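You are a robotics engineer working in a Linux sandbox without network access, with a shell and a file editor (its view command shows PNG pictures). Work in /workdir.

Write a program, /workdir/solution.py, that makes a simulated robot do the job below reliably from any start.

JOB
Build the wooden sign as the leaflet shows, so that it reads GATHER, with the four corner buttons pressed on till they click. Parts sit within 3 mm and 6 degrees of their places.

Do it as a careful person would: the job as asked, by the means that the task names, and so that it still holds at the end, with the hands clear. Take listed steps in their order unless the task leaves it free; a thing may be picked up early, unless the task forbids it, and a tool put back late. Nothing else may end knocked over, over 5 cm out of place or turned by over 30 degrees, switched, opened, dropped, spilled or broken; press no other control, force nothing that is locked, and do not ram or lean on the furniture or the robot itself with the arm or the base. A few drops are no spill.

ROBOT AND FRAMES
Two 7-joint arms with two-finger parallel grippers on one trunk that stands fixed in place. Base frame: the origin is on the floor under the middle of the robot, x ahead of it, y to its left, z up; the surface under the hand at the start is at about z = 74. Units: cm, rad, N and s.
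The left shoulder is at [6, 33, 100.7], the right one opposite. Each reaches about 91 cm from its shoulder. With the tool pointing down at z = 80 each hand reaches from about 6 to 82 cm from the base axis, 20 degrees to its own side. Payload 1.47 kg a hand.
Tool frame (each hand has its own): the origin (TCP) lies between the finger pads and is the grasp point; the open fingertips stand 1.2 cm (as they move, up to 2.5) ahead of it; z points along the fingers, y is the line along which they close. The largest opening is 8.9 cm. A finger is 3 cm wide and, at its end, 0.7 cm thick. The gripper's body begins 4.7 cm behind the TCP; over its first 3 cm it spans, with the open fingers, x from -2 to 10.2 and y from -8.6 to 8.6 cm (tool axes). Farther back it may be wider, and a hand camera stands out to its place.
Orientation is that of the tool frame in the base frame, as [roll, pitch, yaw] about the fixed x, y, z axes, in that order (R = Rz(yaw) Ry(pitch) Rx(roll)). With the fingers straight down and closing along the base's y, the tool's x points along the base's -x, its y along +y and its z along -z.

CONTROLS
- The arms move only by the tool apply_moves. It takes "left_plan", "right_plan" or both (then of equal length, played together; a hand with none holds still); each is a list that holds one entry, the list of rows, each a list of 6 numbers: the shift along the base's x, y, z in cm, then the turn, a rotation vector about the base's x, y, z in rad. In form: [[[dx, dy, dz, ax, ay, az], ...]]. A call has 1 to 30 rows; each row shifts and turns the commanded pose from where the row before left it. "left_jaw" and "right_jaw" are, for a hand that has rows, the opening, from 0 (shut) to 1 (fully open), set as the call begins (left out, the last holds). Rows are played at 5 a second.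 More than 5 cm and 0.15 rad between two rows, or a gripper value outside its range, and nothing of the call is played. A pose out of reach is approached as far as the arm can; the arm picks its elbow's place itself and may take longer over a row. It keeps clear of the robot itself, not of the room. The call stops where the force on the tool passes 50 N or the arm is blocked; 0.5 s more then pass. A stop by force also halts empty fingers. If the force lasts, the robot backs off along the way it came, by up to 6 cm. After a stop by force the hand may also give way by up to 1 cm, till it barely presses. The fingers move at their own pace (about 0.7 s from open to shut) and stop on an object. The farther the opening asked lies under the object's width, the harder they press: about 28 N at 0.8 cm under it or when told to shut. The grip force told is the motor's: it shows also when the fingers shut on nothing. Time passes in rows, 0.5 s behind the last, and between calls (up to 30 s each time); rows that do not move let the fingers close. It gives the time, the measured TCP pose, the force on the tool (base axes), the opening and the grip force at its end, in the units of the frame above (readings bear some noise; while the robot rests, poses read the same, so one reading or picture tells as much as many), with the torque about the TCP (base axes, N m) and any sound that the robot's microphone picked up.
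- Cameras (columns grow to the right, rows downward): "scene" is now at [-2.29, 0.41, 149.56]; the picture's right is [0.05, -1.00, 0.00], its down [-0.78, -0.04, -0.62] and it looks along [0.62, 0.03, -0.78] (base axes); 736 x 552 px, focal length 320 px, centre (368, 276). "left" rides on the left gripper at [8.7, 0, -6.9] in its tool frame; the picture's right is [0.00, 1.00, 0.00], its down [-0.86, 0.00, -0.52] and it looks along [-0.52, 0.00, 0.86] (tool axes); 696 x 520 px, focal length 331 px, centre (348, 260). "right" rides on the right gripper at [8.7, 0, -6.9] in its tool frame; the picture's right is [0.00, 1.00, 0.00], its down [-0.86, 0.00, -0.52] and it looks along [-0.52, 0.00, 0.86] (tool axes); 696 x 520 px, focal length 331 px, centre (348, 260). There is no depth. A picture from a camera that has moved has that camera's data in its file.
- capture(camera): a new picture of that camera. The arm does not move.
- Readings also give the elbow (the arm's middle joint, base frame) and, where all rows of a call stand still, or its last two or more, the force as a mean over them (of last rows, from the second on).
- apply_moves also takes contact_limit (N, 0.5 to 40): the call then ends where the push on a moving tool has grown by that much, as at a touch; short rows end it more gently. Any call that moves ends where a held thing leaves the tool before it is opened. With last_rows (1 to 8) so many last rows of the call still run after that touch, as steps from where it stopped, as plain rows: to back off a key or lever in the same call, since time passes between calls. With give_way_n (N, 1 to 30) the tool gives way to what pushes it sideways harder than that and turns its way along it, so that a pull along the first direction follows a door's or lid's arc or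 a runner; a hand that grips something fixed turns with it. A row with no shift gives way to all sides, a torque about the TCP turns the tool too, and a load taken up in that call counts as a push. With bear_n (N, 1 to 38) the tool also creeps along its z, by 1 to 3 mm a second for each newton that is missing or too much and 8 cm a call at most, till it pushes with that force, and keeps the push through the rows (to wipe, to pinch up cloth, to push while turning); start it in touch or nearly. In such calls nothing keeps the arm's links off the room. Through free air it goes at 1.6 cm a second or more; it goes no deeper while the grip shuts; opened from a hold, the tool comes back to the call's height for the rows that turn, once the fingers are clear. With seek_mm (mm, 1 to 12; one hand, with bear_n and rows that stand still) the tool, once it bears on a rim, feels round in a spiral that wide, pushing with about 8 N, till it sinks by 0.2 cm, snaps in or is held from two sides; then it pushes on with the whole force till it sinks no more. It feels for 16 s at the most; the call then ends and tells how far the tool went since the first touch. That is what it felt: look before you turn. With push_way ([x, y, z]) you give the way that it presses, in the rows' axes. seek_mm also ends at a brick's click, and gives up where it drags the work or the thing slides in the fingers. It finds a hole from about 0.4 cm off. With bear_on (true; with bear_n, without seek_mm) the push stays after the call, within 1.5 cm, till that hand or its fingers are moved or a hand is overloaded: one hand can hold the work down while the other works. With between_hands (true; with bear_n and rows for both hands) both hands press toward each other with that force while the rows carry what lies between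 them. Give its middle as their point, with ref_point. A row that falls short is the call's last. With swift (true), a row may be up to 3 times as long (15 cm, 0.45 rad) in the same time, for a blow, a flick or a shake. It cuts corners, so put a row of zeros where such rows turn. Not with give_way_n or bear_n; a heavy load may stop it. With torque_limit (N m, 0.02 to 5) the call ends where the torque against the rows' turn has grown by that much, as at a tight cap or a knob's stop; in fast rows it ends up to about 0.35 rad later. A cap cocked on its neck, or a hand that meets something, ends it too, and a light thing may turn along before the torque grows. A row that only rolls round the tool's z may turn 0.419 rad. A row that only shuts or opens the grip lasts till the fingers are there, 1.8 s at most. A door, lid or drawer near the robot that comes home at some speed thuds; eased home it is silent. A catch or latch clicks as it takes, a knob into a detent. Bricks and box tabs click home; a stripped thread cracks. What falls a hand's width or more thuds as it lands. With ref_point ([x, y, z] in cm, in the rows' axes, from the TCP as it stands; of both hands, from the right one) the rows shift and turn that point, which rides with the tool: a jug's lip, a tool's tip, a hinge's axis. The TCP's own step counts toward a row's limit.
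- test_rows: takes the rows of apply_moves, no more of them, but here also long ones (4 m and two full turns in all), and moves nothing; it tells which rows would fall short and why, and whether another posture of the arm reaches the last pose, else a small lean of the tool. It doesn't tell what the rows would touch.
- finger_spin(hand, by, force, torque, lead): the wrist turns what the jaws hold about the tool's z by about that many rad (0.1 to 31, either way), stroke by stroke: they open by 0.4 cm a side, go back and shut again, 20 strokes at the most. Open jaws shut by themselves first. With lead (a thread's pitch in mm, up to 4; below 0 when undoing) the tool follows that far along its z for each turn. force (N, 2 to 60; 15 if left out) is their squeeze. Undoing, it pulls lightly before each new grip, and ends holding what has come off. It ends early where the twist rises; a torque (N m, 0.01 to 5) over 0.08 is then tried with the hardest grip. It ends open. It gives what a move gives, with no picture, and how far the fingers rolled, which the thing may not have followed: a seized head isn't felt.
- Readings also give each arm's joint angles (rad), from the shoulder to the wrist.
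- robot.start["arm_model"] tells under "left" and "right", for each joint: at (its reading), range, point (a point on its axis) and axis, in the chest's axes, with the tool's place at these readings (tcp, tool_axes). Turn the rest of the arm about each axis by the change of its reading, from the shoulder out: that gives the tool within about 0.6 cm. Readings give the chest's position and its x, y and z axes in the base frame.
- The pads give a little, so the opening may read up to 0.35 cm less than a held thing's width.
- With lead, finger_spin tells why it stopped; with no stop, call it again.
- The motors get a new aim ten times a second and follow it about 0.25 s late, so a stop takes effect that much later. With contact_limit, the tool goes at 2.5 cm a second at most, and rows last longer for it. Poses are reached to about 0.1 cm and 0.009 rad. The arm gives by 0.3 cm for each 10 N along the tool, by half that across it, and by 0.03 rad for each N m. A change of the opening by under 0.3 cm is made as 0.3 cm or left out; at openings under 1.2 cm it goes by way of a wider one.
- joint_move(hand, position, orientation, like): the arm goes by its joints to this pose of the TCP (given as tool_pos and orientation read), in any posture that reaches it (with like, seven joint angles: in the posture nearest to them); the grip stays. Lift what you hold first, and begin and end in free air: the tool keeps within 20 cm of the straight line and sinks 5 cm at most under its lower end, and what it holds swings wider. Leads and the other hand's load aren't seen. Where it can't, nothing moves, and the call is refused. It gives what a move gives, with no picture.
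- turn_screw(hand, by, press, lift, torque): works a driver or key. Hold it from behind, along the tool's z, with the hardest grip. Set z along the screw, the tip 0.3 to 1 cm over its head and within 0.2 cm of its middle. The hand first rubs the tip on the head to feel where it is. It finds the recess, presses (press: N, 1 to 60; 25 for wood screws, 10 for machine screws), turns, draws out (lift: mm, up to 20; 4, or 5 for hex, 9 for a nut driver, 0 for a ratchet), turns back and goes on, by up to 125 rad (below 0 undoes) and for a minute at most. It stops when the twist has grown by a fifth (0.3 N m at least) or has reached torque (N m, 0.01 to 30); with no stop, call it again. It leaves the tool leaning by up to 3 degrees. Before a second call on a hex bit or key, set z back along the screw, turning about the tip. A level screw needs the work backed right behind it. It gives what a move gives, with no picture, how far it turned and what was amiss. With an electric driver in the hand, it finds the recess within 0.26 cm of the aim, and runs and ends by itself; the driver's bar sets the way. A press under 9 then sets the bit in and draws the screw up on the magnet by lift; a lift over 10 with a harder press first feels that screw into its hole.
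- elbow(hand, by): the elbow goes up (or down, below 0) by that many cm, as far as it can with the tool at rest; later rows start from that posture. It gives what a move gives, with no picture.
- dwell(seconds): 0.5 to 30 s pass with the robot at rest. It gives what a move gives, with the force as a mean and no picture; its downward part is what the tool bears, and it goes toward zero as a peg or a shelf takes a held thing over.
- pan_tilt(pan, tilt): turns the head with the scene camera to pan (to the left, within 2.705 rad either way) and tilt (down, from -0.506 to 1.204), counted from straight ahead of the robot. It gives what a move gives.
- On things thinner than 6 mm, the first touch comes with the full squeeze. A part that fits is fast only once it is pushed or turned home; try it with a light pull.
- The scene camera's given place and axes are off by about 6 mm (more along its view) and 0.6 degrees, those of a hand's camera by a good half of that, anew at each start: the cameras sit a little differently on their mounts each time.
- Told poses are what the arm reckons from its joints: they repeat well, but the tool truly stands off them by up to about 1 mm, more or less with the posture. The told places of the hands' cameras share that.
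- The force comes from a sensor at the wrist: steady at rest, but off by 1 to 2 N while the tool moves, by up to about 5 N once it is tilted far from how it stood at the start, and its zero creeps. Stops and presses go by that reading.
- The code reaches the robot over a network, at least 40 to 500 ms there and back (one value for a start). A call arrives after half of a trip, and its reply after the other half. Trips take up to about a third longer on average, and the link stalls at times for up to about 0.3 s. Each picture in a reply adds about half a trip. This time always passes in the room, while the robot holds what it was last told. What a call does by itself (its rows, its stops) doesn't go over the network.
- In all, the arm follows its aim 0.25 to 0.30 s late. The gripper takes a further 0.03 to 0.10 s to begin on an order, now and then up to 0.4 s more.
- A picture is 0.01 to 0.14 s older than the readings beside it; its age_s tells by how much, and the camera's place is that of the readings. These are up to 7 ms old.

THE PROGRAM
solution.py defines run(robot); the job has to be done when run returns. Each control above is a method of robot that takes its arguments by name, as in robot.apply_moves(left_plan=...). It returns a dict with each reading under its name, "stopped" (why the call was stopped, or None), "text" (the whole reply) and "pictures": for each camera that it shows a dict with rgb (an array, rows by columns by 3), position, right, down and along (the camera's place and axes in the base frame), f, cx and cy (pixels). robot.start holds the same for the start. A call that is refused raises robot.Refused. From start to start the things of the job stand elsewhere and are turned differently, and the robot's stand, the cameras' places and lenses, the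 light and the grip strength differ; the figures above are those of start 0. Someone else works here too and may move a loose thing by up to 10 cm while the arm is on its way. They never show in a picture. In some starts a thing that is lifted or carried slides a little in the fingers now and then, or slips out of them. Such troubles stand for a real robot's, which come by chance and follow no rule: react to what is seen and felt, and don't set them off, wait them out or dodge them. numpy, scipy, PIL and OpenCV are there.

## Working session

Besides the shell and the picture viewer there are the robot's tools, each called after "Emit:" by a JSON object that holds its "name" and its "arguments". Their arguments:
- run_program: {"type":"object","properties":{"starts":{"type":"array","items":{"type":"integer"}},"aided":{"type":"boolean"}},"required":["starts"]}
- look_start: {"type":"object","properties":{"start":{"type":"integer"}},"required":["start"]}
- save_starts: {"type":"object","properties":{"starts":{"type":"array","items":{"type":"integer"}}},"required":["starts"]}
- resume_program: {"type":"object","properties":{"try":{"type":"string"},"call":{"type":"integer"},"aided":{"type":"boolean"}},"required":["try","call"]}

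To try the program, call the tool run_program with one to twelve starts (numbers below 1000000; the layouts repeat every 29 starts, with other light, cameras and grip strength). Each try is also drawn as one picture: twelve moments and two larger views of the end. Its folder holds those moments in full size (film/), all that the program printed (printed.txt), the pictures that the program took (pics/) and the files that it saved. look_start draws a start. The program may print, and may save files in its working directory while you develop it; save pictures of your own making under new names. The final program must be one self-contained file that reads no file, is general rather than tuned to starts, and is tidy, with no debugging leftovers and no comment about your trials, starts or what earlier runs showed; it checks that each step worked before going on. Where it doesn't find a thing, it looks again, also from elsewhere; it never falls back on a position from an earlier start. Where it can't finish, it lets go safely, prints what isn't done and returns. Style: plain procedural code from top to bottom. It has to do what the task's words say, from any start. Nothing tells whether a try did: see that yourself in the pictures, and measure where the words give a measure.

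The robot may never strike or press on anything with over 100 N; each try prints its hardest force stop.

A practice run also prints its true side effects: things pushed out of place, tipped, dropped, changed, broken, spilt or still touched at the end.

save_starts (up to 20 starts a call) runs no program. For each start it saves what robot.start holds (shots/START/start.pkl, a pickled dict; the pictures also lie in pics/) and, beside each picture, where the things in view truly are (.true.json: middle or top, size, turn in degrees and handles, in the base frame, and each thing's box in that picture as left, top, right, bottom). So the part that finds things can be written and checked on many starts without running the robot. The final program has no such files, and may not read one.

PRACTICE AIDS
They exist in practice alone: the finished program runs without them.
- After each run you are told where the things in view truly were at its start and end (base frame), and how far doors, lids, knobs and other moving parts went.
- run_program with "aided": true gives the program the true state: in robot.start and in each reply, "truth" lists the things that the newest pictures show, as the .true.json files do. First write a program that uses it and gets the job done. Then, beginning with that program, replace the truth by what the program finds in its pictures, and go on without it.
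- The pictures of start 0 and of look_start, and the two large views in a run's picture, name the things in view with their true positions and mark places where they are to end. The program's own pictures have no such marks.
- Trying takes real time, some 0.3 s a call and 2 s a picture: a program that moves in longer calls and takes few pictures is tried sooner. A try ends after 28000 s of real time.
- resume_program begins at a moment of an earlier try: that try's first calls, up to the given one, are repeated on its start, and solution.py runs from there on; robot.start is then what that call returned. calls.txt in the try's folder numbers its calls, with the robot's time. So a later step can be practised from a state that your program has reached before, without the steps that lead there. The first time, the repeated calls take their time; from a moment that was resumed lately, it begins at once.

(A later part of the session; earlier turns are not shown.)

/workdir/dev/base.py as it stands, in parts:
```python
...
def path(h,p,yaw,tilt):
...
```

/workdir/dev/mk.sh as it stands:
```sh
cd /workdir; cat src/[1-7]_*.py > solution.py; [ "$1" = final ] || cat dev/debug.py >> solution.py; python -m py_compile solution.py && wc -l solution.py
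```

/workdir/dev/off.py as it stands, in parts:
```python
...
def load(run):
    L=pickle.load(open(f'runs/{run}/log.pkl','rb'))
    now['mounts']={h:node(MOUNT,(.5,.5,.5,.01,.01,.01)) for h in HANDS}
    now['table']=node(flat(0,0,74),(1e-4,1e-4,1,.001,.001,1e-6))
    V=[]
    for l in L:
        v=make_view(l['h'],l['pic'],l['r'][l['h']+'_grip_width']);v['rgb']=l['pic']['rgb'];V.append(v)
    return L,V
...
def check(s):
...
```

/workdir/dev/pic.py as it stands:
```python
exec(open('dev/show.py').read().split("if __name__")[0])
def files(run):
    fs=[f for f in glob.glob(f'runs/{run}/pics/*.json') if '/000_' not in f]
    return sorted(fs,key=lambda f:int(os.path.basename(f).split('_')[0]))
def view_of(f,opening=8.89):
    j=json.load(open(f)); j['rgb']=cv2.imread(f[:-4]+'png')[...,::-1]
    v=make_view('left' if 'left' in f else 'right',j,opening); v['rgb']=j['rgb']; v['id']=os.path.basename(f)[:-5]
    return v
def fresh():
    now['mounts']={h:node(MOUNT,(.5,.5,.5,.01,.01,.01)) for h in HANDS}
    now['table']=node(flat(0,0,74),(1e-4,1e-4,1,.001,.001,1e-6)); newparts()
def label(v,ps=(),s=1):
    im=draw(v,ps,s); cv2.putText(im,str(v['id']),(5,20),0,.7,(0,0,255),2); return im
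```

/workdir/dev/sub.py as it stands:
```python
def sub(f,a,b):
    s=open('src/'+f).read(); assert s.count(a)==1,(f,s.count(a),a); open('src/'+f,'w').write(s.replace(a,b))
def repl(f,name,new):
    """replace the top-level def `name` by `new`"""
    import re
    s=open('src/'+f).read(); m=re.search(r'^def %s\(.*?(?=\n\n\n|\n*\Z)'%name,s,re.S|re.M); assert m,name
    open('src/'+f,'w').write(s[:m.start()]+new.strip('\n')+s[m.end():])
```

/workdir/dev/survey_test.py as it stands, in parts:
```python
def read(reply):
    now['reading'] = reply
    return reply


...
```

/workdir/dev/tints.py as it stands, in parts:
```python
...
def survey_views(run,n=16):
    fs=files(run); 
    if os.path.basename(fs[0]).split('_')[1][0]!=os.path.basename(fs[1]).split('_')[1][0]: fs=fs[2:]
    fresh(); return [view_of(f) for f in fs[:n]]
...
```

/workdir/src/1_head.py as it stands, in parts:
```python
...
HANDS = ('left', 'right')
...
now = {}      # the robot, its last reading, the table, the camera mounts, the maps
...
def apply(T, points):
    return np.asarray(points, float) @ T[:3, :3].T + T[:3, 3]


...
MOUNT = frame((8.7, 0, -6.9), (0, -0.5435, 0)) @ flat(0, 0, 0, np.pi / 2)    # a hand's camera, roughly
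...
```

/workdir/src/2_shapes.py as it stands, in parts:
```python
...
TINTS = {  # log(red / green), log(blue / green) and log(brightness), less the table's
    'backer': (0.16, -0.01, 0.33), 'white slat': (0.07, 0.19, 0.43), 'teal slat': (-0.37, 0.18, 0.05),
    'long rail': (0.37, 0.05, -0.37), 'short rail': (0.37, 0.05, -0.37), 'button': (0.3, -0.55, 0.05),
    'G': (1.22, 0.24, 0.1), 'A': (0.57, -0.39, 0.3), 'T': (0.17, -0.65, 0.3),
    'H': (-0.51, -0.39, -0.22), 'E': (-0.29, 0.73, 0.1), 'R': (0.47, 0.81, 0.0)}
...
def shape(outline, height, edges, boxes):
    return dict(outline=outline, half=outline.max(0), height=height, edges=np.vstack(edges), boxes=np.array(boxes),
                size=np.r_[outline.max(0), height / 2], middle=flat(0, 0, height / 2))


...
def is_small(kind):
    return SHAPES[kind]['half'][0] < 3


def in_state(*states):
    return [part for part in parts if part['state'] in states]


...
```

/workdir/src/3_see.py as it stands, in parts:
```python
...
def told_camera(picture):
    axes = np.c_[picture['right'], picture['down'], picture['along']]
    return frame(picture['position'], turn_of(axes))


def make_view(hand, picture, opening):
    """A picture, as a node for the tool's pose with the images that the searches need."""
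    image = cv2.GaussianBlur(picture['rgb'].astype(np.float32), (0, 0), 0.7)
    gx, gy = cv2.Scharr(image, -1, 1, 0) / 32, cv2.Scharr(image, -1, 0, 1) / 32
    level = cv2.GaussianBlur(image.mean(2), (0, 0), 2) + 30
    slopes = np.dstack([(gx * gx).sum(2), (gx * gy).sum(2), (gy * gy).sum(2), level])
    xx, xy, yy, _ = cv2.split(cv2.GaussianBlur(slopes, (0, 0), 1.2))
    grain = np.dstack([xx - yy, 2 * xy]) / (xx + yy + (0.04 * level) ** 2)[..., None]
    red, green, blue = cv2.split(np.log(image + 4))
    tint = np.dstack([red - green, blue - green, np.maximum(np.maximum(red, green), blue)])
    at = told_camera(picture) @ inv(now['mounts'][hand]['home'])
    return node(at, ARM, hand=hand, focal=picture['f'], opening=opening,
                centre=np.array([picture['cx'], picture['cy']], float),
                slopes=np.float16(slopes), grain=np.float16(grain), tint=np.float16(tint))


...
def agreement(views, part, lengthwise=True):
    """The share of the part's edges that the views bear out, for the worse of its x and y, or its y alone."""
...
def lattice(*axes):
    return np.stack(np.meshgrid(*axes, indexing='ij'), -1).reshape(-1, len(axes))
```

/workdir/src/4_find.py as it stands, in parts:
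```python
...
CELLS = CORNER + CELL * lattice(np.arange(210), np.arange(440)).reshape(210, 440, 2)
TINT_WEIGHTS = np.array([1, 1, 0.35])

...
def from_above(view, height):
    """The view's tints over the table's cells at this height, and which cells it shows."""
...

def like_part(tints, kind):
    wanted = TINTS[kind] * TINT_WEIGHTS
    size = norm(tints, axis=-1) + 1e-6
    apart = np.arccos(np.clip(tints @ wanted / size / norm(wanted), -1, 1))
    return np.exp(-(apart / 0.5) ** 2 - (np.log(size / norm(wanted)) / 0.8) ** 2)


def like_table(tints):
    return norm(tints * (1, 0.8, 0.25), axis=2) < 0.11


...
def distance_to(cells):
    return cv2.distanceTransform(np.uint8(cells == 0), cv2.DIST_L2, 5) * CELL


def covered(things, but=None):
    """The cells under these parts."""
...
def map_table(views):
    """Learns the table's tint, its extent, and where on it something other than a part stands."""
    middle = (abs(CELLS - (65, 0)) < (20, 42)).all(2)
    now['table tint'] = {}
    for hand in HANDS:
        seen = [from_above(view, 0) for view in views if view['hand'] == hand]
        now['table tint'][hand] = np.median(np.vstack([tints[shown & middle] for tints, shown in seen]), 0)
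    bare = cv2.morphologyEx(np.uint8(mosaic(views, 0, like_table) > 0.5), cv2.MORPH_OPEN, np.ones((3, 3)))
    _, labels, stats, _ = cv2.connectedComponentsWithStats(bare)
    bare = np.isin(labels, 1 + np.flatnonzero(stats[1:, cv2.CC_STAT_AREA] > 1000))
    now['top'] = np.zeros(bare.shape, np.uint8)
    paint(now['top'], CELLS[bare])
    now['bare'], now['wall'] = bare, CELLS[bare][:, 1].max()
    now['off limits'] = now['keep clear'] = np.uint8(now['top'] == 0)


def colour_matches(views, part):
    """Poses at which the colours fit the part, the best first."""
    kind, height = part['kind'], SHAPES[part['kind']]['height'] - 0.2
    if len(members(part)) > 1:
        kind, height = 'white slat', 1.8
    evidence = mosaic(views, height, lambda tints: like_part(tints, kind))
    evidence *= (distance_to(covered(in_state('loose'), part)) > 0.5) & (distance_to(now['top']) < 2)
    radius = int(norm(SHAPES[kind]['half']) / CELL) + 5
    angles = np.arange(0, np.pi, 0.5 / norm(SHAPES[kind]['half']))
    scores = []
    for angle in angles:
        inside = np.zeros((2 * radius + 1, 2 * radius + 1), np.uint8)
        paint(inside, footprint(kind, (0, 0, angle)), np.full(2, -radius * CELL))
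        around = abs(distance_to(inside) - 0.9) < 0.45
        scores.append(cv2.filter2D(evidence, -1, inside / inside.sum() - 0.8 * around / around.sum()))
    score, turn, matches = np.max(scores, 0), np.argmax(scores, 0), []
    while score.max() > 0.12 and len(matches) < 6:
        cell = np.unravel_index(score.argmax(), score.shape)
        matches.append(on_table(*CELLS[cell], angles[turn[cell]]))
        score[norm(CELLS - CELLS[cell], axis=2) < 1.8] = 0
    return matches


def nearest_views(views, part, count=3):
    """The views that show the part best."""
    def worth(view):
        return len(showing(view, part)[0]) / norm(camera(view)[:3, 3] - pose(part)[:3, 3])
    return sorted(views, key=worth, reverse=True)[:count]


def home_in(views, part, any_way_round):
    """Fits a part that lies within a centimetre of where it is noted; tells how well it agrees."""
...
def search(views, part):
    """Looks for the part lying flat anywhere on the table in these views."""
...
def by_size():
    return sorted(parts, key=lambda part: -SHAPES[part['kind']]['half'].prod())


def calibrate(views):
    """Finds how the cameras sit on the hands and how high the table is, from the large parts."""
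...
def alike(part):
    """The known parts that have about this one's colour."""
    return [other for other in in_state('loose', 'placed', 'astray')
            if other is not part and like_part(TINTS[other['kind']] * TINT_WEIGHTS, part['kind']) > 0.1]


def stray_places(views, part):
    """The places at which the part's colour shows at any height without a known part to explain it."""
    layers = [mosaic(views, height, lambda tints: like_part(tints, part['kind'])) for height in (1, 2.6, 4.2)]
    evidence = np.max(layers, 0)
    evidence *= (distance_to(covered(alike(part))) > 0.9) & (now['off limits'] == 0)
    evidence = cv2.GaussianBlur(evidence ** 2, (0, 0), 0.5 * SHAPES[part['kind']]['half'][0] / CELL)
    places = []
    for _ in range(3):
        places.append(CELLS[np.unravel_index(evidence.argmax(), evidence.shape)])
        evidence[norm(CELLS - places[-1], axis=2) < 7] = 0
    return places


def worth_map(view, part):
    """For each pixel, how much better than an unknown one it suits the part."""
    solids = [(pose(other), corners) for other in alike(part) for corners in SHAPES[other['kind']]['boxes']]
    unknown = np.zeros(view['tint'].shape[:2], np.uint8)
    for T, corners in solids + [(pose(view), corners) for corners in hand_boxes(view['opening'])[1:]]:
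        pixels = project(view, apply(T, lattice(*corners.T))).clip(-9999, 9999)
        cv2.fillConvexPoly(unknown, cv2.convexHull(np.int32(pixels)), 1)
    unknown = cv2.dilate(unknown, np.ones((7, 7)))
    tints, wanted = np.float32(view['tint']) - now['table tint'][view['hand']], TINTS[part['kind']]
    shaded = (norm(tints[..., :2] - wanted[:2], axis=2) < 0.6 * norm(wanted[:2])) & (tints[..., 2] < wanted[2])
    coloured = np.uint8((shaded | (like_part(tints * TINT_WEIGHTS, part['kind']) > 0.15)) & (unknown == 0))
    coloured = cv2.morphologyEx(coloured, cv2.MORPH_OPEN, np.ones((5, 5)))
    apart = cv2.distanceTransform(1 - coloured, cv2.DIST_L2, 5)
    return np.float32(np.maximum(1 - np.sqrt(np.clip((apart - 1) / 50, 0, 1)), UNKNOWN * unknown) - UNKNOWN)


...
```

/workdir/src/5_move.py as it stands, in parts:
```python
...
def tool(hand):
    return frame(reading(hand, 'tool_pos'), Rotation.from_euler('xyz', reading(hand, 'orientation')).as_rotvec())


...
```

```bash
cd /workdir; cat > /tmp/e.py <<'EOF'
exec(open('dev/sub.py').read())
repl('4_find.py', 'mosaic', '''
def mosaic(views, height, kind=None):
    """For each cell at this height, how like this kind of part, or else the table, it looks in the views."""
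    total, count = np.zeros(CELLS.shape[:2], np.float32), 1e-3
    for view in views:
        tints, shown = from_above(view, height)
        tints = tints - now['table tint'][view['hand']]
        total += shown * (like_part(tints, kind, view['hand']) if kind else like_table(tints))
        count = count + shown
    return (total / count).astype(np.float32)
''')
repl('4_find.py', 'like_part', '''
def likeness(tints, wanted):
    tints, wanted = tints * TINT_WEIGHTS, wanted * TINT_WEIGHTS
    size, length = norm(tints, axis=-1) + 1e-6, norm(wanted) + 1e-6
    apart = np.arccos(np.clip(tints @ wanted / size / length, -1, 1))
    return np.exp(-(apart / 0.5) ** 2 - (np.log(size / length) / 0.8) ** 2)


def like_part(tints, kind, hand):
    """Goes by the part's own tint, and by what is left of it where the camera clips bright colours."""
    red, blue, top = now['table tint'][hand] + TINTS[kind]
    logs = np.array([red, 0, blue])
    clipped = tint_of(*np.minimum(logs - logs.max() + top, np.log(258))) - now['table tint'][hand]
    return np.maximum(likeness(tints, TINTS[kind]), likeness(tints, clipped))
''')
sub('4_find.py', "return norm(tints * (1, 0.8, 0.25), axis=2) < 0.11", "return norm(tints * (1, 0.8, 0.09), axis=2) < 0.11")
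sub('4_find.py', "mosaic(views, 0, like_table) > 0.5", "mosaic(views, 0) > 0.5")
sub('4_find.py', "evidence = mosaic(views, height, lambda tints: like_part(tints, kind))", "evidence = mosaic(views, height, kind)")
sub('4_find.py', "like_part(TINTS[other['kind']] * TINT_WEIGHTS, part['kind']) > 0.1]", "likeness(TINTS[other['kind']], TINTS[part['kind']]) > 0.1]")
sub('4_find.py', """    layers = [mosaic(views, height, lambda tints: like_part(tints, part['kind'])) for height in (1, 2.6, 4.2)]
    evidence = np.max(layers, 0)
""", """    evidence = np.max([mosaic(views, height, part['kind']) for height in (1, 2.6, 4.2)], 0)
""")
sub('4_find.py', "like_part(tints * TINT_WEIGHTS, part['kind']) > 0.15", "like_part(tints, part['kind'], view['hand']) > 0.15")
sub('3_see.py', """    red, green, blue = cv2.split(np.log(image + 4))
    tint = np.dstack([red - green, blue - green, np.maximum(np.maximum(red, green), blue)])
""", """    tint = tint_of(*cv2.split(np.log(image + 4)))
""")
sub('3_see.py', """def make_view(hand""", '''def tint_of(red, green, blue):
    """The tint that goes with these logarithms of the three colours."""
    return np.stack([red - green, blue - green, np.maximum(np.maximum(red, green), blue)], -1)


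def make_view(hand''')
EOF
python /tmp/e.py; cat > dev/t5.py <<'EOF'
import sys; runs=sys.argv[1:]; __name__='x'
exec(open('dev/tints.py').read())
for run in runs:
    t=time.process_time(); V=survey_views(run); map_table(V); 
    sc={}
    calibrate(V); first=[p['kind'] for p in parts if not is_small(p['kind']) and p['state']=='lost']
    for p in by_size():
        if p['state']=='loose' and home_in(nearest_views(V,p),p,False)<.45: p['state']='lost'
    for p in by_size():
        if p['state']=='lost': search(V,p)
    fixed = np.uint8(~now['bare'] & (distance_to(covered(in_state('loose', 'astray'))) > 2.5))
    now['off limits'] = cv2.morphologyEx(fixed, cv2.MORPH_OPEN, np.ones((4, 4))) | (now['top'] == 0)
    inner=(CELLS[...,0]>43)&(CELLS[...,0]<80)&(CELLS[...,1]<now['wall']-5)&(CELLS[...,1]>now['wall']-115)
    print(run,'first lost',first,[c for c in check(int(run.split('start')[1])) if 'button' not in c or 'LOST' in c],'min agree %.2f'%min(agreement(nearest_views(V,p),p) for p in in_state('loose')),'wall %.0f'%now['wall'],'blocked cells',(now['off limits']&inner).sum(),'cpu %.0f'%(time.process_time()-t),flush=True)
    im=np.dstack([now['bare']*200,now['off limits']*120,covered(in_state('loose'))*255]).astype(np.uint8)[::-1,::-1]
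    cv2.imwrite(f'/tmp/map_{run}.png',im)
EOF
nproc; for r in 028_start108 028_start125 028_start123 028_start188 016_start10 019_start45; do python dev/t5.py $r & done; wait
```

```text
2
028_start123 first lost [] [] min agree 0.83 wall 66 blocked cells 0 cpu 23
016_start10 first lost [] [] min agree 0.85 wall 55 blocked cells 99 cpu 23
019_start45 first lost [] [] min agree 0.73 wall 61 blocked cells 0 cpu 23
028_start188 first lost [] ['short rail [ 60. -40.] d0.15 a0'] min agree 0.83 wall 70 blocked cells 0 cpu 23
028_start125 first lost [] [] min agree 0.77 wall 84 blocked cells 2021 cpu 23
028_start108 first lost [] ['teal slat [65.7 46.3] d0.17 a0'] min agree 0.55 wall 84 blocked cells 1338 cpu 23
```

```bash
cd /workdir; python - <<'EOF'
import cv2,numpy as np
ims=[cv2.resize(cv2.imread(f'/tmp/map_{r}.png'),None,fx=1.8,fy=1.8,interpolation=cv2.INTER_NEAREST) for r in '028_start108 028_start125 028_start123 028_start188 016_start10 019_start45'.split()]
cv2.imwrite('/tmp/o.png',np.vstack([np.hstack(ims[i:i+2]) for i in (0,2,4)]))
EOF
```

```text
(no output)
```

View /tmp/o.png

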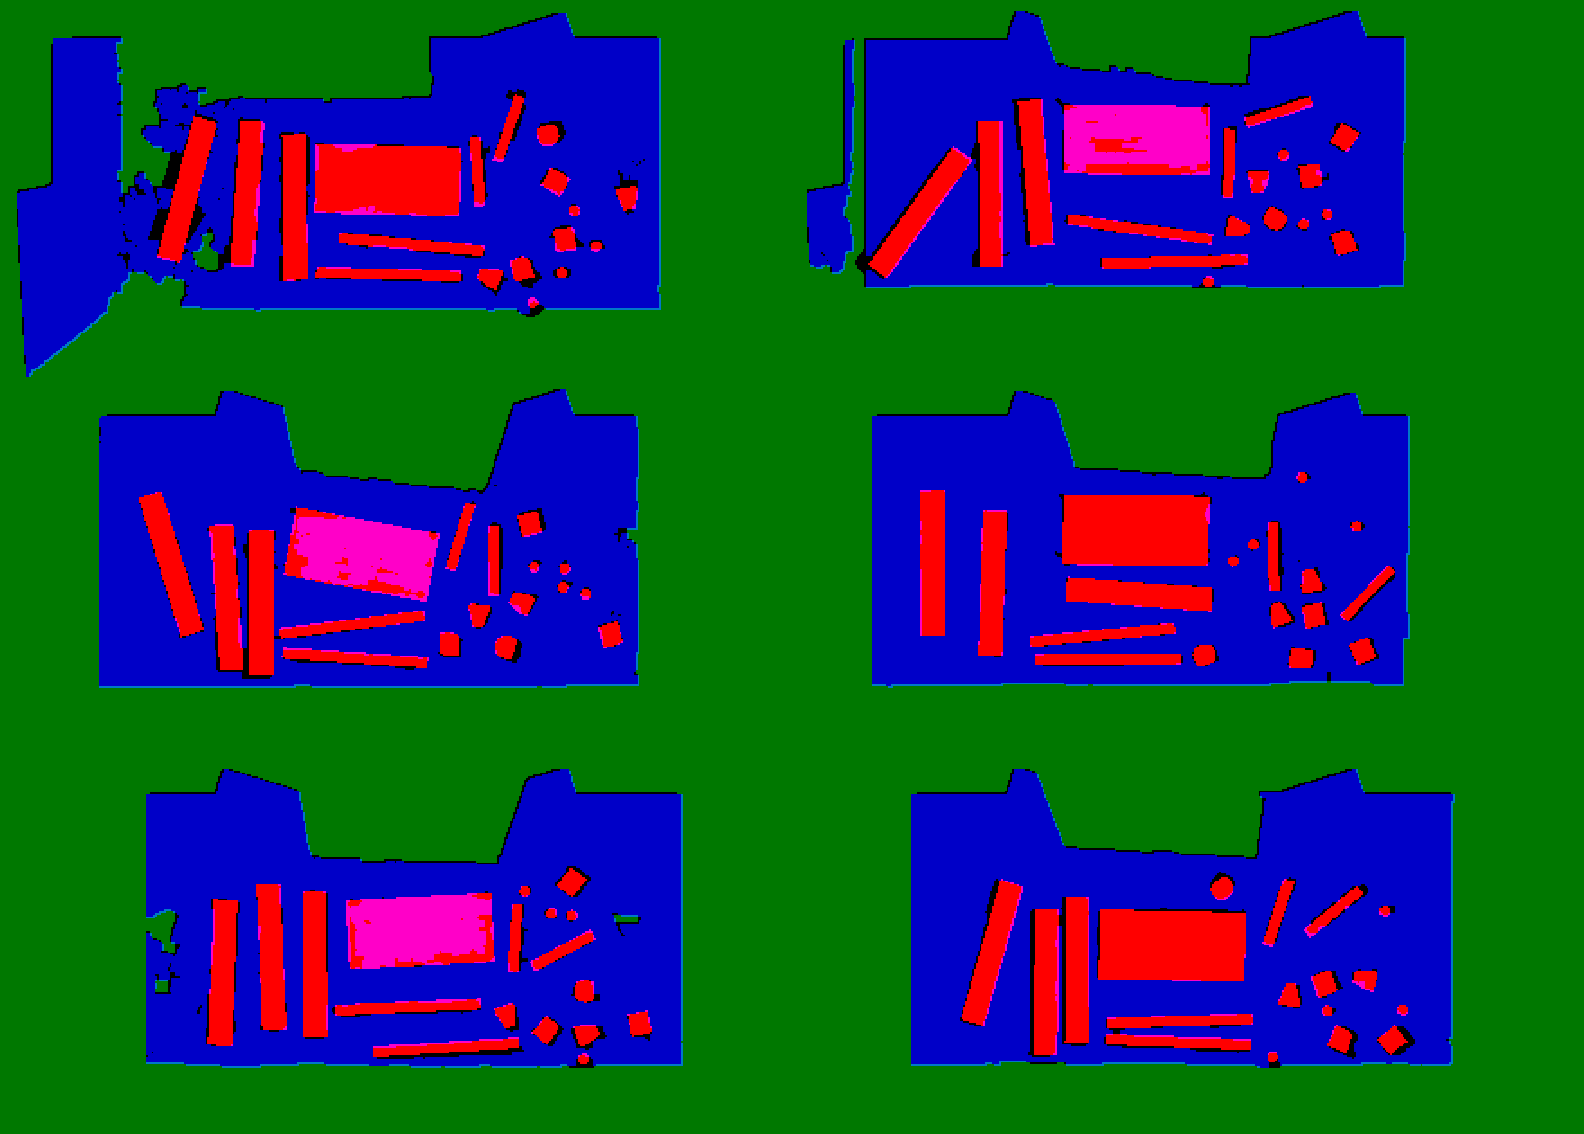

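```bash
cd /workdir; cat > dev/expo.py <<'EOF'
exec(open('dev/pic.py').read())
R=[]
for d in sorted(glob.glob('shots/*'),key=lambda d:int(d.split('/')[1])):
    s=pickle.load(open(d+'/start.pkl','rb')); now['reading']=s; n=int(d.split('/')[1])
    for h in HANDS:
        p=s['pictures'][h]; C=told_camera(p); e=inv(MOUNT)@inv(tool(h))@C
        P=lattice(np.arange(41,70,.5),np.arange(-45,50,.5),[74]); q=apply(inv(C),P); u=(q[:,:2]/q[:,2:]*p['f']+(p['cx'],p['cy'])).astype(int)
        ok=(u[:,0]>5)&(u[:,0]<690)&(u[:,1]>5)&(u[:,1]<300)
        if ok.sum()<200: continue
        im=p['rgb'].astype(np.float32); c=im[u[ok,1],u[ok,0]]; t=np.median(c,0); m=norm(c-t,axis=1)<25
        g=im.mean(2); hp=(g-cv2.GaussianBlur(g,(0,0),1.5))[u[ok,1],u[ok,0]]; noise=1.48*np.median(abs(hp[m])) if m.any() else 0
        gm=np.hypot(cv2.Sobel(g,-1,1,0),cv2.Sobel(g,-1,0,1)); gb=cv2.GaussianBlur(g,(0,0),2); gm2=np.hypot(cv2.Sobel(gb,-1,1,0),cv2.Sobel(gb,-1,0,1))
        sharp=np.percentile(gm,99.5)/np.percentile(gm2,99.5)
        R.append((n,h=='right',norm(e[:3,3]),t[1],t[2],np.log(t[0]/t[1]),np.log(t[2]/t[1]),noise/t[1]*100,sharp))
R=np.array(R); print(len(R))
for i,name in enumerate(['off','green','blue','r/g','b/g','noise%','sharp'],2):
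    o=np.argsort(R[:,i]); f=lambda r:'%d%s %.2f'%(r[0],'LR'[int(r[1])],r[i])
    print(name,'median %.2f'%np.median(R[:,i]),'| low',', '.join(f(R[j]) for j in o[:6]),'| high',', '.join(f(R[j]) for j in o[-7:]))
EOF
python dev/expo.py
cat > /tmp/a.py <<'EOF'
__name__='x'
exec(open('dev/tints.py').read())
seen=set()
for run in sorted(os.path.basename(r) for r in glob.glob('runs/01[6-9]_*')+glob.glob('runs/02[28]_*')+glob.glob('runs/01[01]_*'))[::-1]:
    n=int(run.split('start')[1])
    if n%29 in seen: continue
    seen.add(n%29)
    try:
        V=survey_views(run); map_table(V); B=CELLS[now['bare']]
        print(n,'y %.1f %.1f w %.1f x %.1f'%(B[:,1].min(),B[:,1].max(),np.ptp(B[:,1]),B[:,0].min()),end=' | ',flush=True)
    except Exception as e: print(run,e)
EOF
python /tmp/a.py
```

```text
258
off median 0.05 | low 4R 0.01, 175R 0.01, 194R 0.01, 162R 0.01, 124R 0.01, 158L 0.01 | high 201L 0.11, 143L 0.11, 160R 0.13, 145L 0.17, 188R 0.27, 199R 0.37, 103L 0.52
green median 168.00 | low 109L 111.00, 7L 125.00, 118R 128.00, 117R 133.00, 138L 133.00, 156L 134.00 | high 123L 216.00, 5R 220.00, 10L 222.00, 125L 227.00, 125R 227.00, 108L 231.00, 188R 252.00
blue median 127.50 | low 109L 85.00, 118R 93.00, 13R 95.00, 156L 95.00, 138L 96.00, 117R 100.00 | high 125R 168.00, 10R 171.00, 125L 173.00, 123L 174.00, 108L 175.00, 10L 175.00, 188R 194.00
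r/g median -0.01 | low 202L -0.14, 173R -0.12, 141L -0.11, 142L -0.10, 182L -0.10, 20L -0.08 | high 107R 0.06, 1L 0.07, 204R 0.07, 175L 0.08, 138L 0.09, 167R 0.10, 136R 0.11
b/g median -0.28 | low 167R -0.37, 114L -0.36, 122R -0.35, 13R -0.35, 181R -0.35, 24R -0.35 | high 196L -0.21, 115L -0.21, 112L -0.21, 174L -0.20, 182L -0.19, 7L -0.18, 202L -0.18
noise% median 0.76 | low 188R 0.31, 157R 0.37, 157L 0.39, 129R 0.40, 180R 0.40, 202L 0.43 | high 147L 1.57, 109L 1.57, 164L 1.59, 131R 1.71, 138L 1.73, 0L 1.93, 136R 2.02
sharp median 2.41 | low 122R 1.86, 142R 1.87, 152L 1.88, 183R 1.89, 169R 1.90, 174L 1.90 | high 5L 3.08, 120L 3.08, 148R 3.08, 10L 3.11, 116L 3.22, 164L 3.25, 127L 3.26
199 y -53.2 65.2 w 118.4 x 39.2 | 188 y -49.2 70.0 w 119.2 x 39.2 | 179 y -58.4 60.8 w 119.2 x 38.8 | 136 y -58.4 60.8 w 119.2 x 44.0 | 125 y -48.4 84.4 w 132.8 x 44.0 | 123 y -54.0 65.6 w 119.6 x 39.2 | 108 y -58.8 84.0 w 142.8 x 24.4 | 103 y -58.8 60.8 w 119.6 x 39.2 | 105 y -64.0 56.4 w 120.4 x 38.8 | 104 y -43.6 76.4 w 120.0 x 39.2 | 102 y -58.0 60.4 w 118.4 x 44.0 | 100 y -53.6 64.8 w 118.4 x 39.2 | 57 y -58.4 60.8 w 119.2 x 44.4 | 52 y -58.8 61.2 w 120.0 x 39.2 | 8 y -59.2 60.8 w 120.0 x 39.2 | 77 y -54.0 66.0 w 120.0 x 38.8 | 61 y -49.6 70.8 w 120.4 x 38.8 | 27 y -53.6 66.0 w 119.6 x 44.0 | 12 y -48.8 71.2 w 120.0 x 38.4 | 0 y -58.8 60.8 w 119.6 x 39.2 | 6 y -54.0 65.2 w 119.2 x 39.2 | 4 y -44.4 76.4 w 120.8 x 39.2 | 2 y -63.2 55.6 w 118.8 x 38.8 | 1 y -58.4 60.8 w 119.2 x 39.2 | 24 y -54.0 65.2 w 119.2 x 38.8 | 11 y -53.6 66.0 w 119.6 x 38.4 | 10 y -63.6 55.2 w 118.8 x 38.8 | 55 y -63.6 56.0 w 119.6 x 39.2 | 22 y -48.4 70.4 w 118.8 x 39.2 | 
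```

```bash
cd /workdir; cat > /tmp/e.py <<'EOF'
exec(open('dev/sub.py').read())
sub('4_find.py', """    now['top'] = np.zeros(bare.shape, np.uint8)
""", """    bare &= CELLS[..., 1] < CELLS[bare][:, 1].min() + TABLE_WIDTH    # in glare, the wall on the left looks the same
    now['top'] = np.zeros(bare.shape, np.uint8)
""")
sub('4_find.py', """TINT_WEIGHTS = """, """TABLE_WIDTH = 120.5
TINT_WEIGHTS = """)
EOF
python /tmp/e.py; sh dev/mk.sh; grep -n -B14 -A3 "SINK FAILED" runs/028_start103/dbg.txt | cut -c1-250 | head -70; echo; grep -n -B8 -A8 "put_on button False" runs/028_start199/dbg.txt | cut -c1-250
```

```text
1910 solution.py
119-  749 #387   study True v [127] err [-0.012 -0.021  0.046] [ 1.13 -0.15  0.1 ] inhand [-0.012 -0.021  0.046] [ 1.13 -0.15  0.1 ] agree 0.61 0.85 sign [ 60.241  -1.927 -89.892]
120-  749 #387   put_on short rail True
121-  756 #389 PICK short rail right [ 67.068 -34.061   2.088] hold [-2.     0.     2.998] tilt 0.00 askew False cost 0.3 0.0 open 3.2 False 0
122-  758 #391   home_in short rail v [128] 0.83 [ 67.017 -34.008   2.088]
123-  766 #395   play right 7 [ 0.   0.  -2.1  0.   0.   0. ] {'contact_limit': 12} z 77.03 F [0.2, 0.1, -0.2] T [0.0, 0.02, 0.02] w 3.16 
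124-  769 #397   jaw right 0 1.99
125-  771 #398   picked short rail 1.99 [-0.047, 0.644, 0.002, 1.529, 0.009, 0.965, 0.995]
126-  778 #402   study True v [130] err [0.086 0.054 4.293] [ 0.09  0.52 -0.57] inhand [-0.019  0.044  0.038] [ 0.22  0.41 -0.36] agree 0.91 0.80 sign [ 60.296  -1.9   -89.709]
127-  780 #404   study True v [131] err [ 0.005 -0.018  2.877] [ 0.1   0.03 -0.07] inhand [-0.015  0.044  0.034] [ 0.22  0.4  -0.34] agree 0.86 0.80 sign [ 60.281  -1.886 -89.704]
128-  783 #406   study True v [132] err [-0.001 -0.019  2.973] [ 0.08  0.03 -0.08] inhand [-0.017  0.043  0.036] [ 0.21  0.41 -0.34] agree 0.87 0.80 sign [ 60.281  -1.875 -89.691]
129-  785 #408   study True v [133] err [-0.029 -0.026  2.242] [ 0.04  0.07 -0.02] inhand [-0.018  0.042  0.037] [ 0.15  0.41 -0.33] agree 0.82 0.81 sign [ 60.287  -1.894 -89.728]
130-  787 #410   study True v [134] err [-0.032 -0.026  2.118] [ 0.01  0.05 -0.02] inhand [-0.018  0.041  0.038] [ 0.13  0.4  -0.33] agree 0.86 0.84 sign [ 60.297  -1.871 -89.742]
131-  801 #412   play right 56 [ 0.   0.  -2.2  0.   0.   0. ] {'contact_limit': 12} z 79.24 F [-1.1, -0.6, 7.5] T [-0.03, 0.32, 0.01] w 1.99 
132-  801 #413   study True v [135] err [ 0.065 -0.05   0.463] [-0.3  -3.64  0.  ] inhand [0.039 0.049 0.184] [-0.13 -2.89 -0.29] agree 0.80 0.77 sign [ 60.297  -1.894 -89.723]
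133:  801 #413   SINK FAILED short rail
134-  805 #415   study True v [136] err [0.022 0.008 2.523] [-0.22 -3.04  0.11] inhand [0.028 0.052 0.188] [-0.11 -2.68 -0.25] agree 0.83 0.81 sign [ 60.241  -1.863 -89.768]
135-  808 #417   study True v [137] err [-0.064  0.022  3.021] [-0.29 -0.18  0.08] inhand [0.028 0.051 0.191] [-0.13 -2.68 -0.27] agree 0.88 0.83 sign [ 60.288  -1.846 -89.803]
136-  810 #419   study True v [138] err [0.049 0.015 2.893] [-0.32 -0.22  0.05] inhand [0.03  0.049 0.19 ] [-0.17 -2.7  -0.27] agree 0.88 0.83 sign [ 60.259  -1.862 -89.778]
137-  812 #421   study True v [139] err [0.041 0.035 2.989] [ 0.24 -0.17  0.07] inhand [0.028 0.051 0.19 ] [-0.12 -2.67 -0.27] agree 0.88 0.88 sign [ 60.271  -1.865 -89.796]
138-  814 #423   study True v [140] err [0.109 0.014 2.216] [ 0.21 -0.15  0.09] inhand [0.028 0.051 0.192] [-0.13 -2.66 -0.26] agree 0.83 0.81 sign [ 60.277  -1.894 -89.813]
139-  816 #425   study True v [141] err [-0.03   0.008  2.074] [ 0.22 -0.18  0.1 ] inhand [0.028 0.051 0.191] [-0.13 -2.67 -0.26] agree 0.83 0.84 sign [ 60.256  -1.86  -89.823]
140-  819 #427   study True v [142] err [-0.036  0.014  2.173] [ 0.25 -0.15  0.07] inhand [0.026 0.052 0.194] [-0.1  -2.65 -0.26] agree 0.85 0.83 sign [ 60.285  -1.844 -89.792]
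141-  833 #429   play right 56 [ 0.   0.  -2.2  0.   0.   0. ] {'contact_limit': 12} z 79.16 F [-0.6, 0.3, 6.0] T [-0.05, 0.3, 0.03] w 1.99 
142-  833 #430   study True v [143] err [ 0.007 -0.017  0.268] [ 0.1  -1.55  0.21] inhand [0.002 0.063 0.153] [-0.18 -3.66 -0.1 ] agree 0.61 0.83 sign [ 60.285  -1.867 -89.755]
143:  833 #430   SINK FAILED short rail
144-  837 #432   study True v [144] err [-0.095  0.053  2.637] [ 0.2  -0.58  0.17] inhand [-0.032  0.065  0.143] [-0.16 -3.07 -0.12] agree 0.66 0.87 sign [ 60.254  -1.842 -89.744]
145-  839 #434   study True v [145] err [-0.004  0.042  2.894] [ 0.21 -0.02  0.14] inhand [-0.034  0.065  0.138] [-0.13 -3.01 -0.14] agree 0.63 0.85 sign [ 60.272  -1.869 -89.728]
146-  841 #436   study True v [146] err [0.007 0.042 3.007] [ 0.29 -0.3   0.19] inhand [-0.02   0.068  0.154] [-0.04 -3.3  -0.13] agree 0.61 0.88 sign [ 60.261  -1.87  -89.768]
147-  843 #438   study True v [147] err [-0.033  0.054  2.947] [0.26 0.68 0.23] inhand [-0.041  0.071  0.117] [-0.07 -2.81 -0.08] agree 0.63 0.88 sign [ 60.253  -1.859 -89.771]
148-  845 #440   study True v [148] err [-0.005 -0.053  2.962] [0.21 0.05 0.24] inhand [-0.035  0.068  0.126] [-0.14 -2.95 -0.09] agree 0.60 0.86 sign [ 60.288  -1.859 -89.772]
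149-  848 #442   study True v [149] err [-0.    -0.069  2.252] [ 0.29 -0.53  0.2 ] inhand [-0.006  0.068  0.17 ] [-0.04 -3.53 -0.11] agree 0.80 0.87 sign [ 60.257  -1.864 -89.761]
150-  850 #444   study True v [150] err [-0.006  0.023  2.141] [ 0.32 -0.22  0.15] inhand [0.007 0.066 0.184] [-0.02 -3.74 -0.14] agree 0.82 0.85 sign [ 60.276  -1.886 -89.744]
151-  852 #446   study True v [151] err [-0.008  0.016  2.134] [-0.18 -0.11  0.18] inhand [0.001 0.066 0.178] [-0.02 -3.63 -0.12] agree 0.79 0.85 sign [ 60.281  -1.847 -89.753]
152-  866 #448   play right 56 [ 0.   0.  -2.2  0.   0.   0. ] {'contact_limit': 12} z 79.03 F [-1.4, 0.1, 2.1] T [-0.12, -0.07, 0.02] w 1.99 
153-  866 #449   study True v [152] err [-0.144 -0.001 -0.033] [-0.29  1.84  0.5 ] inhand [-0.088  0.083  0.051] [-0.16 -1.83  0.14] agree 0.50 0.65 sign [ 60.272  -1.862 -89.792]
154:  866 #449   SINK FAILED short rail
155-  870 #451   study True v [153] err [-0.077 -0.016  2.85 ] [-0.25  0.24  0.31] inhand [-0.016  0.068  0.146] [-0.09 -3.29 -0.1 ] agree 0.60 0.87 sign [ 60.248  -1.869 -89.852]
156-  873 #453   study True v [154] err [ 0.008 -0.008  2.992] [-0.28  0.69  0.34] inhand [-0.041  0.069  0.121] [-0.12 -2.84 -0.07] agree 0.66 0.85 sign [ 60.254  -1.85  -89.866]
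157-  875 #455   study True v [155] err [ 0.065 -0.041  2.966] [-0.21 -0.64 -0.27] inhand [-0.003  0.062  0.174] [-0.04 -3.66 -0.16] agree 0.66 0.86 sign [ 60.241  -1.862 -89.838]
158-  877 #457   study True v [156] err [ 0.018 -0.042  2.901] [-0.26  0.38 -0.21] inhand [-0.026  0.068  0.136] [-0.07 -3.14 -0.1 ] agree 0.64 0.87 sign [ 60.232  -1.882 -89.846]
159-  879 #459   study True v [157] err [ 0.045 -0.041  2.921] [-0.31 -0.2  -0.22] inhand [-0.023  0.064  0.144] [-0.15 -3.23 -0.12] agree 0.64 0.86 sign [ 60.254  -1.875 -89.832]
160-  882 #461   study True v [158] err [ 0.033 -0.003  2.158] [ 0.28 -0.32 -0.19] inhand [-0.014  0.066  0.158] [-0.05 -3.37 -0.1 ] agree 0.65 0.87 sign [ 60.253  -1.875 -89.86 ]
161-  884 #463   study True v [159] err [0.045 0.004 2.071] [ 0.35  0.18 -0.2 ] inhand [-0.011  0.071  0.148] [ 0.01 -3.37 -0.1 ] agree 0.65 0.86 sign [ 60.252  -1.853 -89.852]
162-  886 #465   study True v [160] err [ 0.036 -0.014  2.166] [-0.19  0.21 -0.23] inhand [-0.016  0.068  0.157] [-0.01 -3.34 -0.11] agree 0.61 0.86 sign [ 60.244  -1.857 -89.841]
163-  900 #467   play right 56 [ 0.   0.  -2.2  0.   0.   0. ] {'contact_limit': 12} z 79.19 F [-0.6, -1.1, 3.8] T [-0.04, 0.33, 0.08] w 1.99 
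164-  900 #468   study True v [161] err [-0.016 -0.033  0.271] [-0.49 -0.76  0.12] inhand [0.003 0.063 0.148] [-0.24 -3.87 -0.05] agree 0.71 0.84 sign [ 60.191  -1.861 -89.991]
165:  900 #468   SINK FAILED short rail
166-  904 #469   put_on short rail False
167-  904 #469 TIDY short rail held
168-  916 #474   play right 15 [ 0.   0.  -5.6  0.   0.   0. ] {'contact_limit': 12} z 77.69 F [0.0, 0.7, -0.7] T [-0.09, -0.03, 0.01] w 1.99 

153-  760 #438 PICK button right [ 74.319 -16.606   0.407] hold [-0.196  0.     3.292] tilt 0.25 askew False cost 0.5 0.0 open 3.2 False 0
154-  764 #440   home_in button v [128] 0.72 [ 74.13  -16.268   0.352]
155-  770 #444   play right 7 [ 0.   0.  -1.9  0.   0.   0. ] {'contact_limit': 12} z 77.27 F [0.9, -0.6, 1.0] T [0.11, 0.13, -0.04] w 3.15 
156-  773 #446   jaw right 0 1.96
157-  775 #447   picked button 1.96 [0.291, 1.025, 0.066, 0.878, -0.319, 1.271, 1.738]
158-  780 #451   study True v [130] err [-0.035  0.045  2.715] [-0.07 -0.18  0.04] inhand [-0.014  0.014  0.015] [-0.16 -0.23 -0.01] agree 0.57 0.85 sign [ 58.461  -4.097 -79.209]
159-  781 #453   study True v [131] err [-0.028  0.082  2.129] [ 0.03 -0.22  0.09] inhand [0.001 0.011 0.013] [-0.05 -0.27  0.01] agree 0.44 0.74 sign [ 58.451  -4.096 -79.24 ]
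160-  783 #455   study False v [132] err [0.049 0.01  2.088] [0.24 0.14 0.04] inhand [ 0.093  0.031 -0.021] [ 0.14  0.07 -0.03] agree 0.19 0.81 sign [ 58.473  -4.08  -79.223]
161:  783 #455   put_on button False
162-  783 #455 TIDY button held
163-  798 #460   play right 15 [ 0.   0.  -5.6  0.   0.   0. ] {'contact_limit': 12} z 77.9 F [0.8, -0.1, 1.2] T [-0.03, 0.09, 0.01] w 1.96 
164-  801 #461   play right 7 [ 0.   0.  -0.7  0.   0.   0. ] {'contact_limit': 6.0} z 77.28 F [0.5, -0.2, 3.2] T [-0.03, 0.06, 0.0] w 1.96 
165-  807 #467   home_in button v [133] 0.90 [ 64.921 -24.591   1.834]
166-  807 #467   put_down button True
167-  865 #501   search button True [ 64.891 -24.551   0.407]
168-  865 #501   EXAMINED button loose v [142, 143, 144, 145] mid [ 64.89  -24.553  74.759] up [-0.  0.  1.] agree 0.88 []
169-  865 #501 PICK button right [ 64.891 -24.554  -2.769] hold [0.    0.    2.998] tilt 0.00 askew False cost 0.0 0.0 open 3.2 False 0
```

```bash
cd /workdir; grep -n -B4 -A5 "PICK FAILED" runs/028_start188/dbg.txt | cut -c1-220; echo;  grep -n -B4 -A4 "PICK FAILED" runs/028_start136/dbg.txt | cut -c1-220; grep -n -B6 -A4 "put_on long rail False" runs/028_start136/dbg.txt | cut -c1-250; echo; grep -B12 -A8 "SINK FAILED" runs/028_start179/dbg.txt | cut -c1-250; grep -h INSPECT runs/028*/dbg.txt | cut -c1-260
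```

```text
11-   79 #44 SURVEY [-0.    -0.001  1.    73.945] [array([ 0.064, -0.065, -0.65 , -0.002, -0.003,  0.004]), array([-0.399,  0.155, -1.104, -0.001, -0.001, -0.   ])] []
12-   79 #44 SITE [59.     2.    -1.396] [74.011 11.429 -1.579] ['teal slat', 'long rail', 'button']
13-   79 #44 PICK teal slat left [59.809 10.764 -1.645] hold [0.    0.    2.661] tilt 0.00 askew False cost 0.0 0.0 open 6.1 [70.    34.     3.142] None
14-  110 #46   home_in teal slat v [16] 0.89 [59.83  10.76  -1.645]
15:  112 #48 PICK FAILED teal slat 6.2 [0.124, 0.639, 0.309, 1.747, -0.253, 0.792, 2.051]
16-  112 #48 TIDY teal slat loose
17-  145 #73   home_in teal slat v [20, 21, 24] 0.01 [59.107 11.709 -1.647]
18-  145 #73   search teal slat True [56.749  1.734 -1.643]
19-  169 #83   search teal slat True [56.803  1.761 -1.643]
20-  169 #83   EXAMINED teal slat loose v [26, 27, 28, 29] mid [56.802  1.757 74.425] up [0.    0.001 1.   ] agree 0.97 []

86-  579 #279   put_on long rail True
87-  592 #284 PICK long rail right [ 65.992 -46.884   0.263] hold [0.    0.    2.998] tilt 0.00 askew False cost 0.0 0.0 open 3.2 False 0
88-  595 #286   home_in long rail v [86] 0.72 [ 66.019 -46.896   0.263]
89-  603 #290   play right 7 [ 0.  0. -2.  0.  0.  0.] {'contact_limit': 12} z 78.08 F [-0.5, 0.4, 1.0] T [0.05, -0.03, 0.0] w 3.2 stopped in row 7 (right hand): the force on the tool changed by as much as 
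90:  603 #290 PICK FAILED long rail 3.2 [-0.087, 0.719, -0.18, 1.576, 0.154, 0.862, -0.59]
91-  603 #290 TIDY long rail loose
92-  645 #315   home_in long rail v [93, 92, 94] 0.06 [ 65.269 -47.36    0.263]
93-  645 #315   search long rail True [ 61.378 -46.256   0.261]
94-  672 #325   search long rail True [ 61.4   -46.267   0.261]
96-  672 #325 PICK long rail right [ 61.397 -46.257  -2.881] hold [3.    0.    2.998] tilt 0.00 askew False cost 0.3 0.0 open 3.2 False 0
97-  689 #327   home_in long rail v [100] 0.75 [ 61.391 -46.266  -2.88 ]
98-  697 #331   play right 7 [ 0.  0. -2.  0.  0.  0.] {'contact_limit': 12} z 76.95 F [0.1, 0.1, -0.2] T [0.02, 0.0, -0.01] w 3.15 
99-  700 #333   jaw right 0 2.0
100-  702 #334   picked long rail 2.0 [-0.038, 0.408, -0.244, 1.927, 0.122, 0.824, -0.606]
101-  715 #341   study False v [102, 103] err [ 0.07  -0.024  4.386] [-0.29  0.22  0.45] inhand [0.163 0.005 0.01 ] [-0.2   0.24  0.06] agree 0.23 0.93 sign [ 56.142   0.204 -79.611]
102:  715 #341   put_on long rail False
103-  715 #341 TIDY long rail held
104-  739 #347   play right 15 [ 0.   0.  -5.6  0.   0.   0. ] {'contact_limit': 12} z 77.72 F [0.1, 0.2, -0.8] T [0.01, -0.01, -0.02] w 2.0 
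105-  741 #348   play right 7 [ 0.   0.  -0.7  0.   0.   0. ] {'contact_limit': 6.0} z 77.03 F [0.3, 0.3, -0.8] T [-0.01, 0.02, -0.01] w 2.0 
106-  750 #354   home_in long rail v [104] 0.79 [ 64.519 -48.087   0.387]

  320 #184   search teal slat True [57.67  31.75   2.967]
  320 #184   EXAMINED teal slat loose v [51, 52, 53, 54] mid [57.667 31.747 74.469] up [-0.001  0.     1.   ] agree 0.94 []
  320 #184 PICK teal slat left [60.23  24.218 -0.021] hold [-3.     0.     2.661] tilt 0.00 askew False cost 0.2 0.0 open 6.1 False 0.7
  335 #186   home_in teal slat v [55] 0.90 [60.271 24.233 -0.021]
  341 #190   play left 5 [ 0.   0.  -1.4  0.   0.   0. ] {'contact_limit': 12} z 76.65 F [0.0, -0.3, 0.2] T [0.03, 0.0, -0.01] w 6.19 
  344 #192   jaw left 0 4.91
  346 #193   picked teal slat 4.91 [0.119, 0.344, 0.052, 2.019, -0.028, 0.778, 0.166]
  355 #199   study True v [57, 58] err [-0.025  0.088  4.591] [-1.12  3.65  0.3 ] inhand [-0.079 -0.025 -0.674] [-1.32  3.61  0.04] agree 0.90 0.87 sign [ 54.995  -1.997 -89.712]
  357 #202   study True v [59, 60] err [0.    0.006 4.788] [ 0.13 -0.21  0.04] inhand [-0.052 -0.024 -0.68 ] [-1.1   3.56  0.04] agree 0.89 0.85 sign [ 54.99   -1.993 -89.722]
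  358 #205   study True v [61, 62] err [-0.017 -0.     3.979] [ 0.14 -0.2   0.03] inhand [-0.066 -0.023 -0.677] [-1.07  3.56  0.05] agree 0.87 0.88 sign [ 54.997  -1.997 -89.702]
  372 #207   SLIP ['teal slat'] [59.94, -5.17, 78.72]
  372 #207   play left 64 [ 0.   0.  -3.3  0.   0.   0. ] {'contact_limit': 12} z 78.72 F [-0.2, -0.6, 0.1] T [0.07, -0.03, -0.02] w 0.84 stopped in row 30 (left hand): the held thing left the tool; the commanded 
  372 #207   SINK FAILED teal slat
  372 #207   put_on teal slat False
  372 #207 TIDY teal slat held
  407 #232   search teal slat False [59.901 -2.036  1.57 ]
  434 #242   search teal slat False [59.901 -2.036  1.57 ]
  434 #242   EXAMINED teal slat astray v [71, 72, 73, 74] mid [59.523 -1.967 75.384] up [ 0.005 -0.     1.   ] agree 0.91 []
  451 #246   study True v [75, 76] err [0.029 0.017 0.026] [ 0.21 -0.03  0.02] inhand [0.029 0.017 0.026] [ 0.21 -0.03  0.02] agree 0.73 0.79 sign [ 54.644  -2.023 -89.895]
  460 #251 PICK teal slat left [57.667 31.731  2.967] hold [1.    0.    2.661] tilt 0.00 askew False cost 0.3 0.0 open 6.1 False 0.7
  463 #253   home_in teal slat v [77] 0.90 [57.728 31.752  2.966]
 1946 #1000 INSPECT v 303 ['wh 0.97', 'te 0.94', 'te 0.96', 'lo 0.94', 'lo 0.94', 'sh 0.88', 'sh 0.88', 'bu 0.84', 'bu 0.88', 'bu 0.84', 'bu 0.87', 'G 0.95', 'A 0.95', 'T 0.93', 'H 0.84', 'E 0.86', 'R 0.89']
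 1724 #833 INSPECT v 231 ['wh 0.95', 'te 0.96', 'te 0.94', 'lo 0.95', 'lo 0.99', 'sh 0.87', 'sh 0.89', 'bu 0.81', 'bu 0.85', 'bu 0.83', 'bu 0.83', 'G 0.93', 'A 0.89', 'T 0.91', 'H 0.91', 'E 0.89', 'R 0.94']
 1363 #844 INSPECT v 247 ['wh 0.93', 'te 0.88', 'te 0.91', 'lo 0.96', 'lo 0.98', 'sh 0.90', 'sh 0.91', 'bu 0.76', 'bu 0.88', 'bu 0.85', 'bu 0.82', 'G 0.94', 'A 0.95', 'T 0.96', 'H 0.84', 'E 0.89', 'R 0.89']
 1312 #818 INSPECT v 243 ['wh 0.95', 'te 0.93', 'te 0.87', 'lo 0.98', 'lo 0.96', 'sh 0.91', 'sh 0.92', 'bu 0.82', 'bu 0.83', 'bu 0.80', 'bu 0.81', 'G 0.95', 'A 0.84', 'T 0.92', 'H 0.92', 'E 0.90', 'R 0.91']
 1317 #776 INSPECT v 220 ['wh 0.97', 'te 0.96', 'te 0.98', 'lo 0.99', 'lo 0.97', 'sh 0.86', 'sh 0.88', 'bu 0.88', 'bu 0.79', 'bu 0.77', 'bu 0.85', 'G 0.92', 'A 0.93', 'T 0.92', 'H 0.90', 'E 0.85', 'R 0.94']
```

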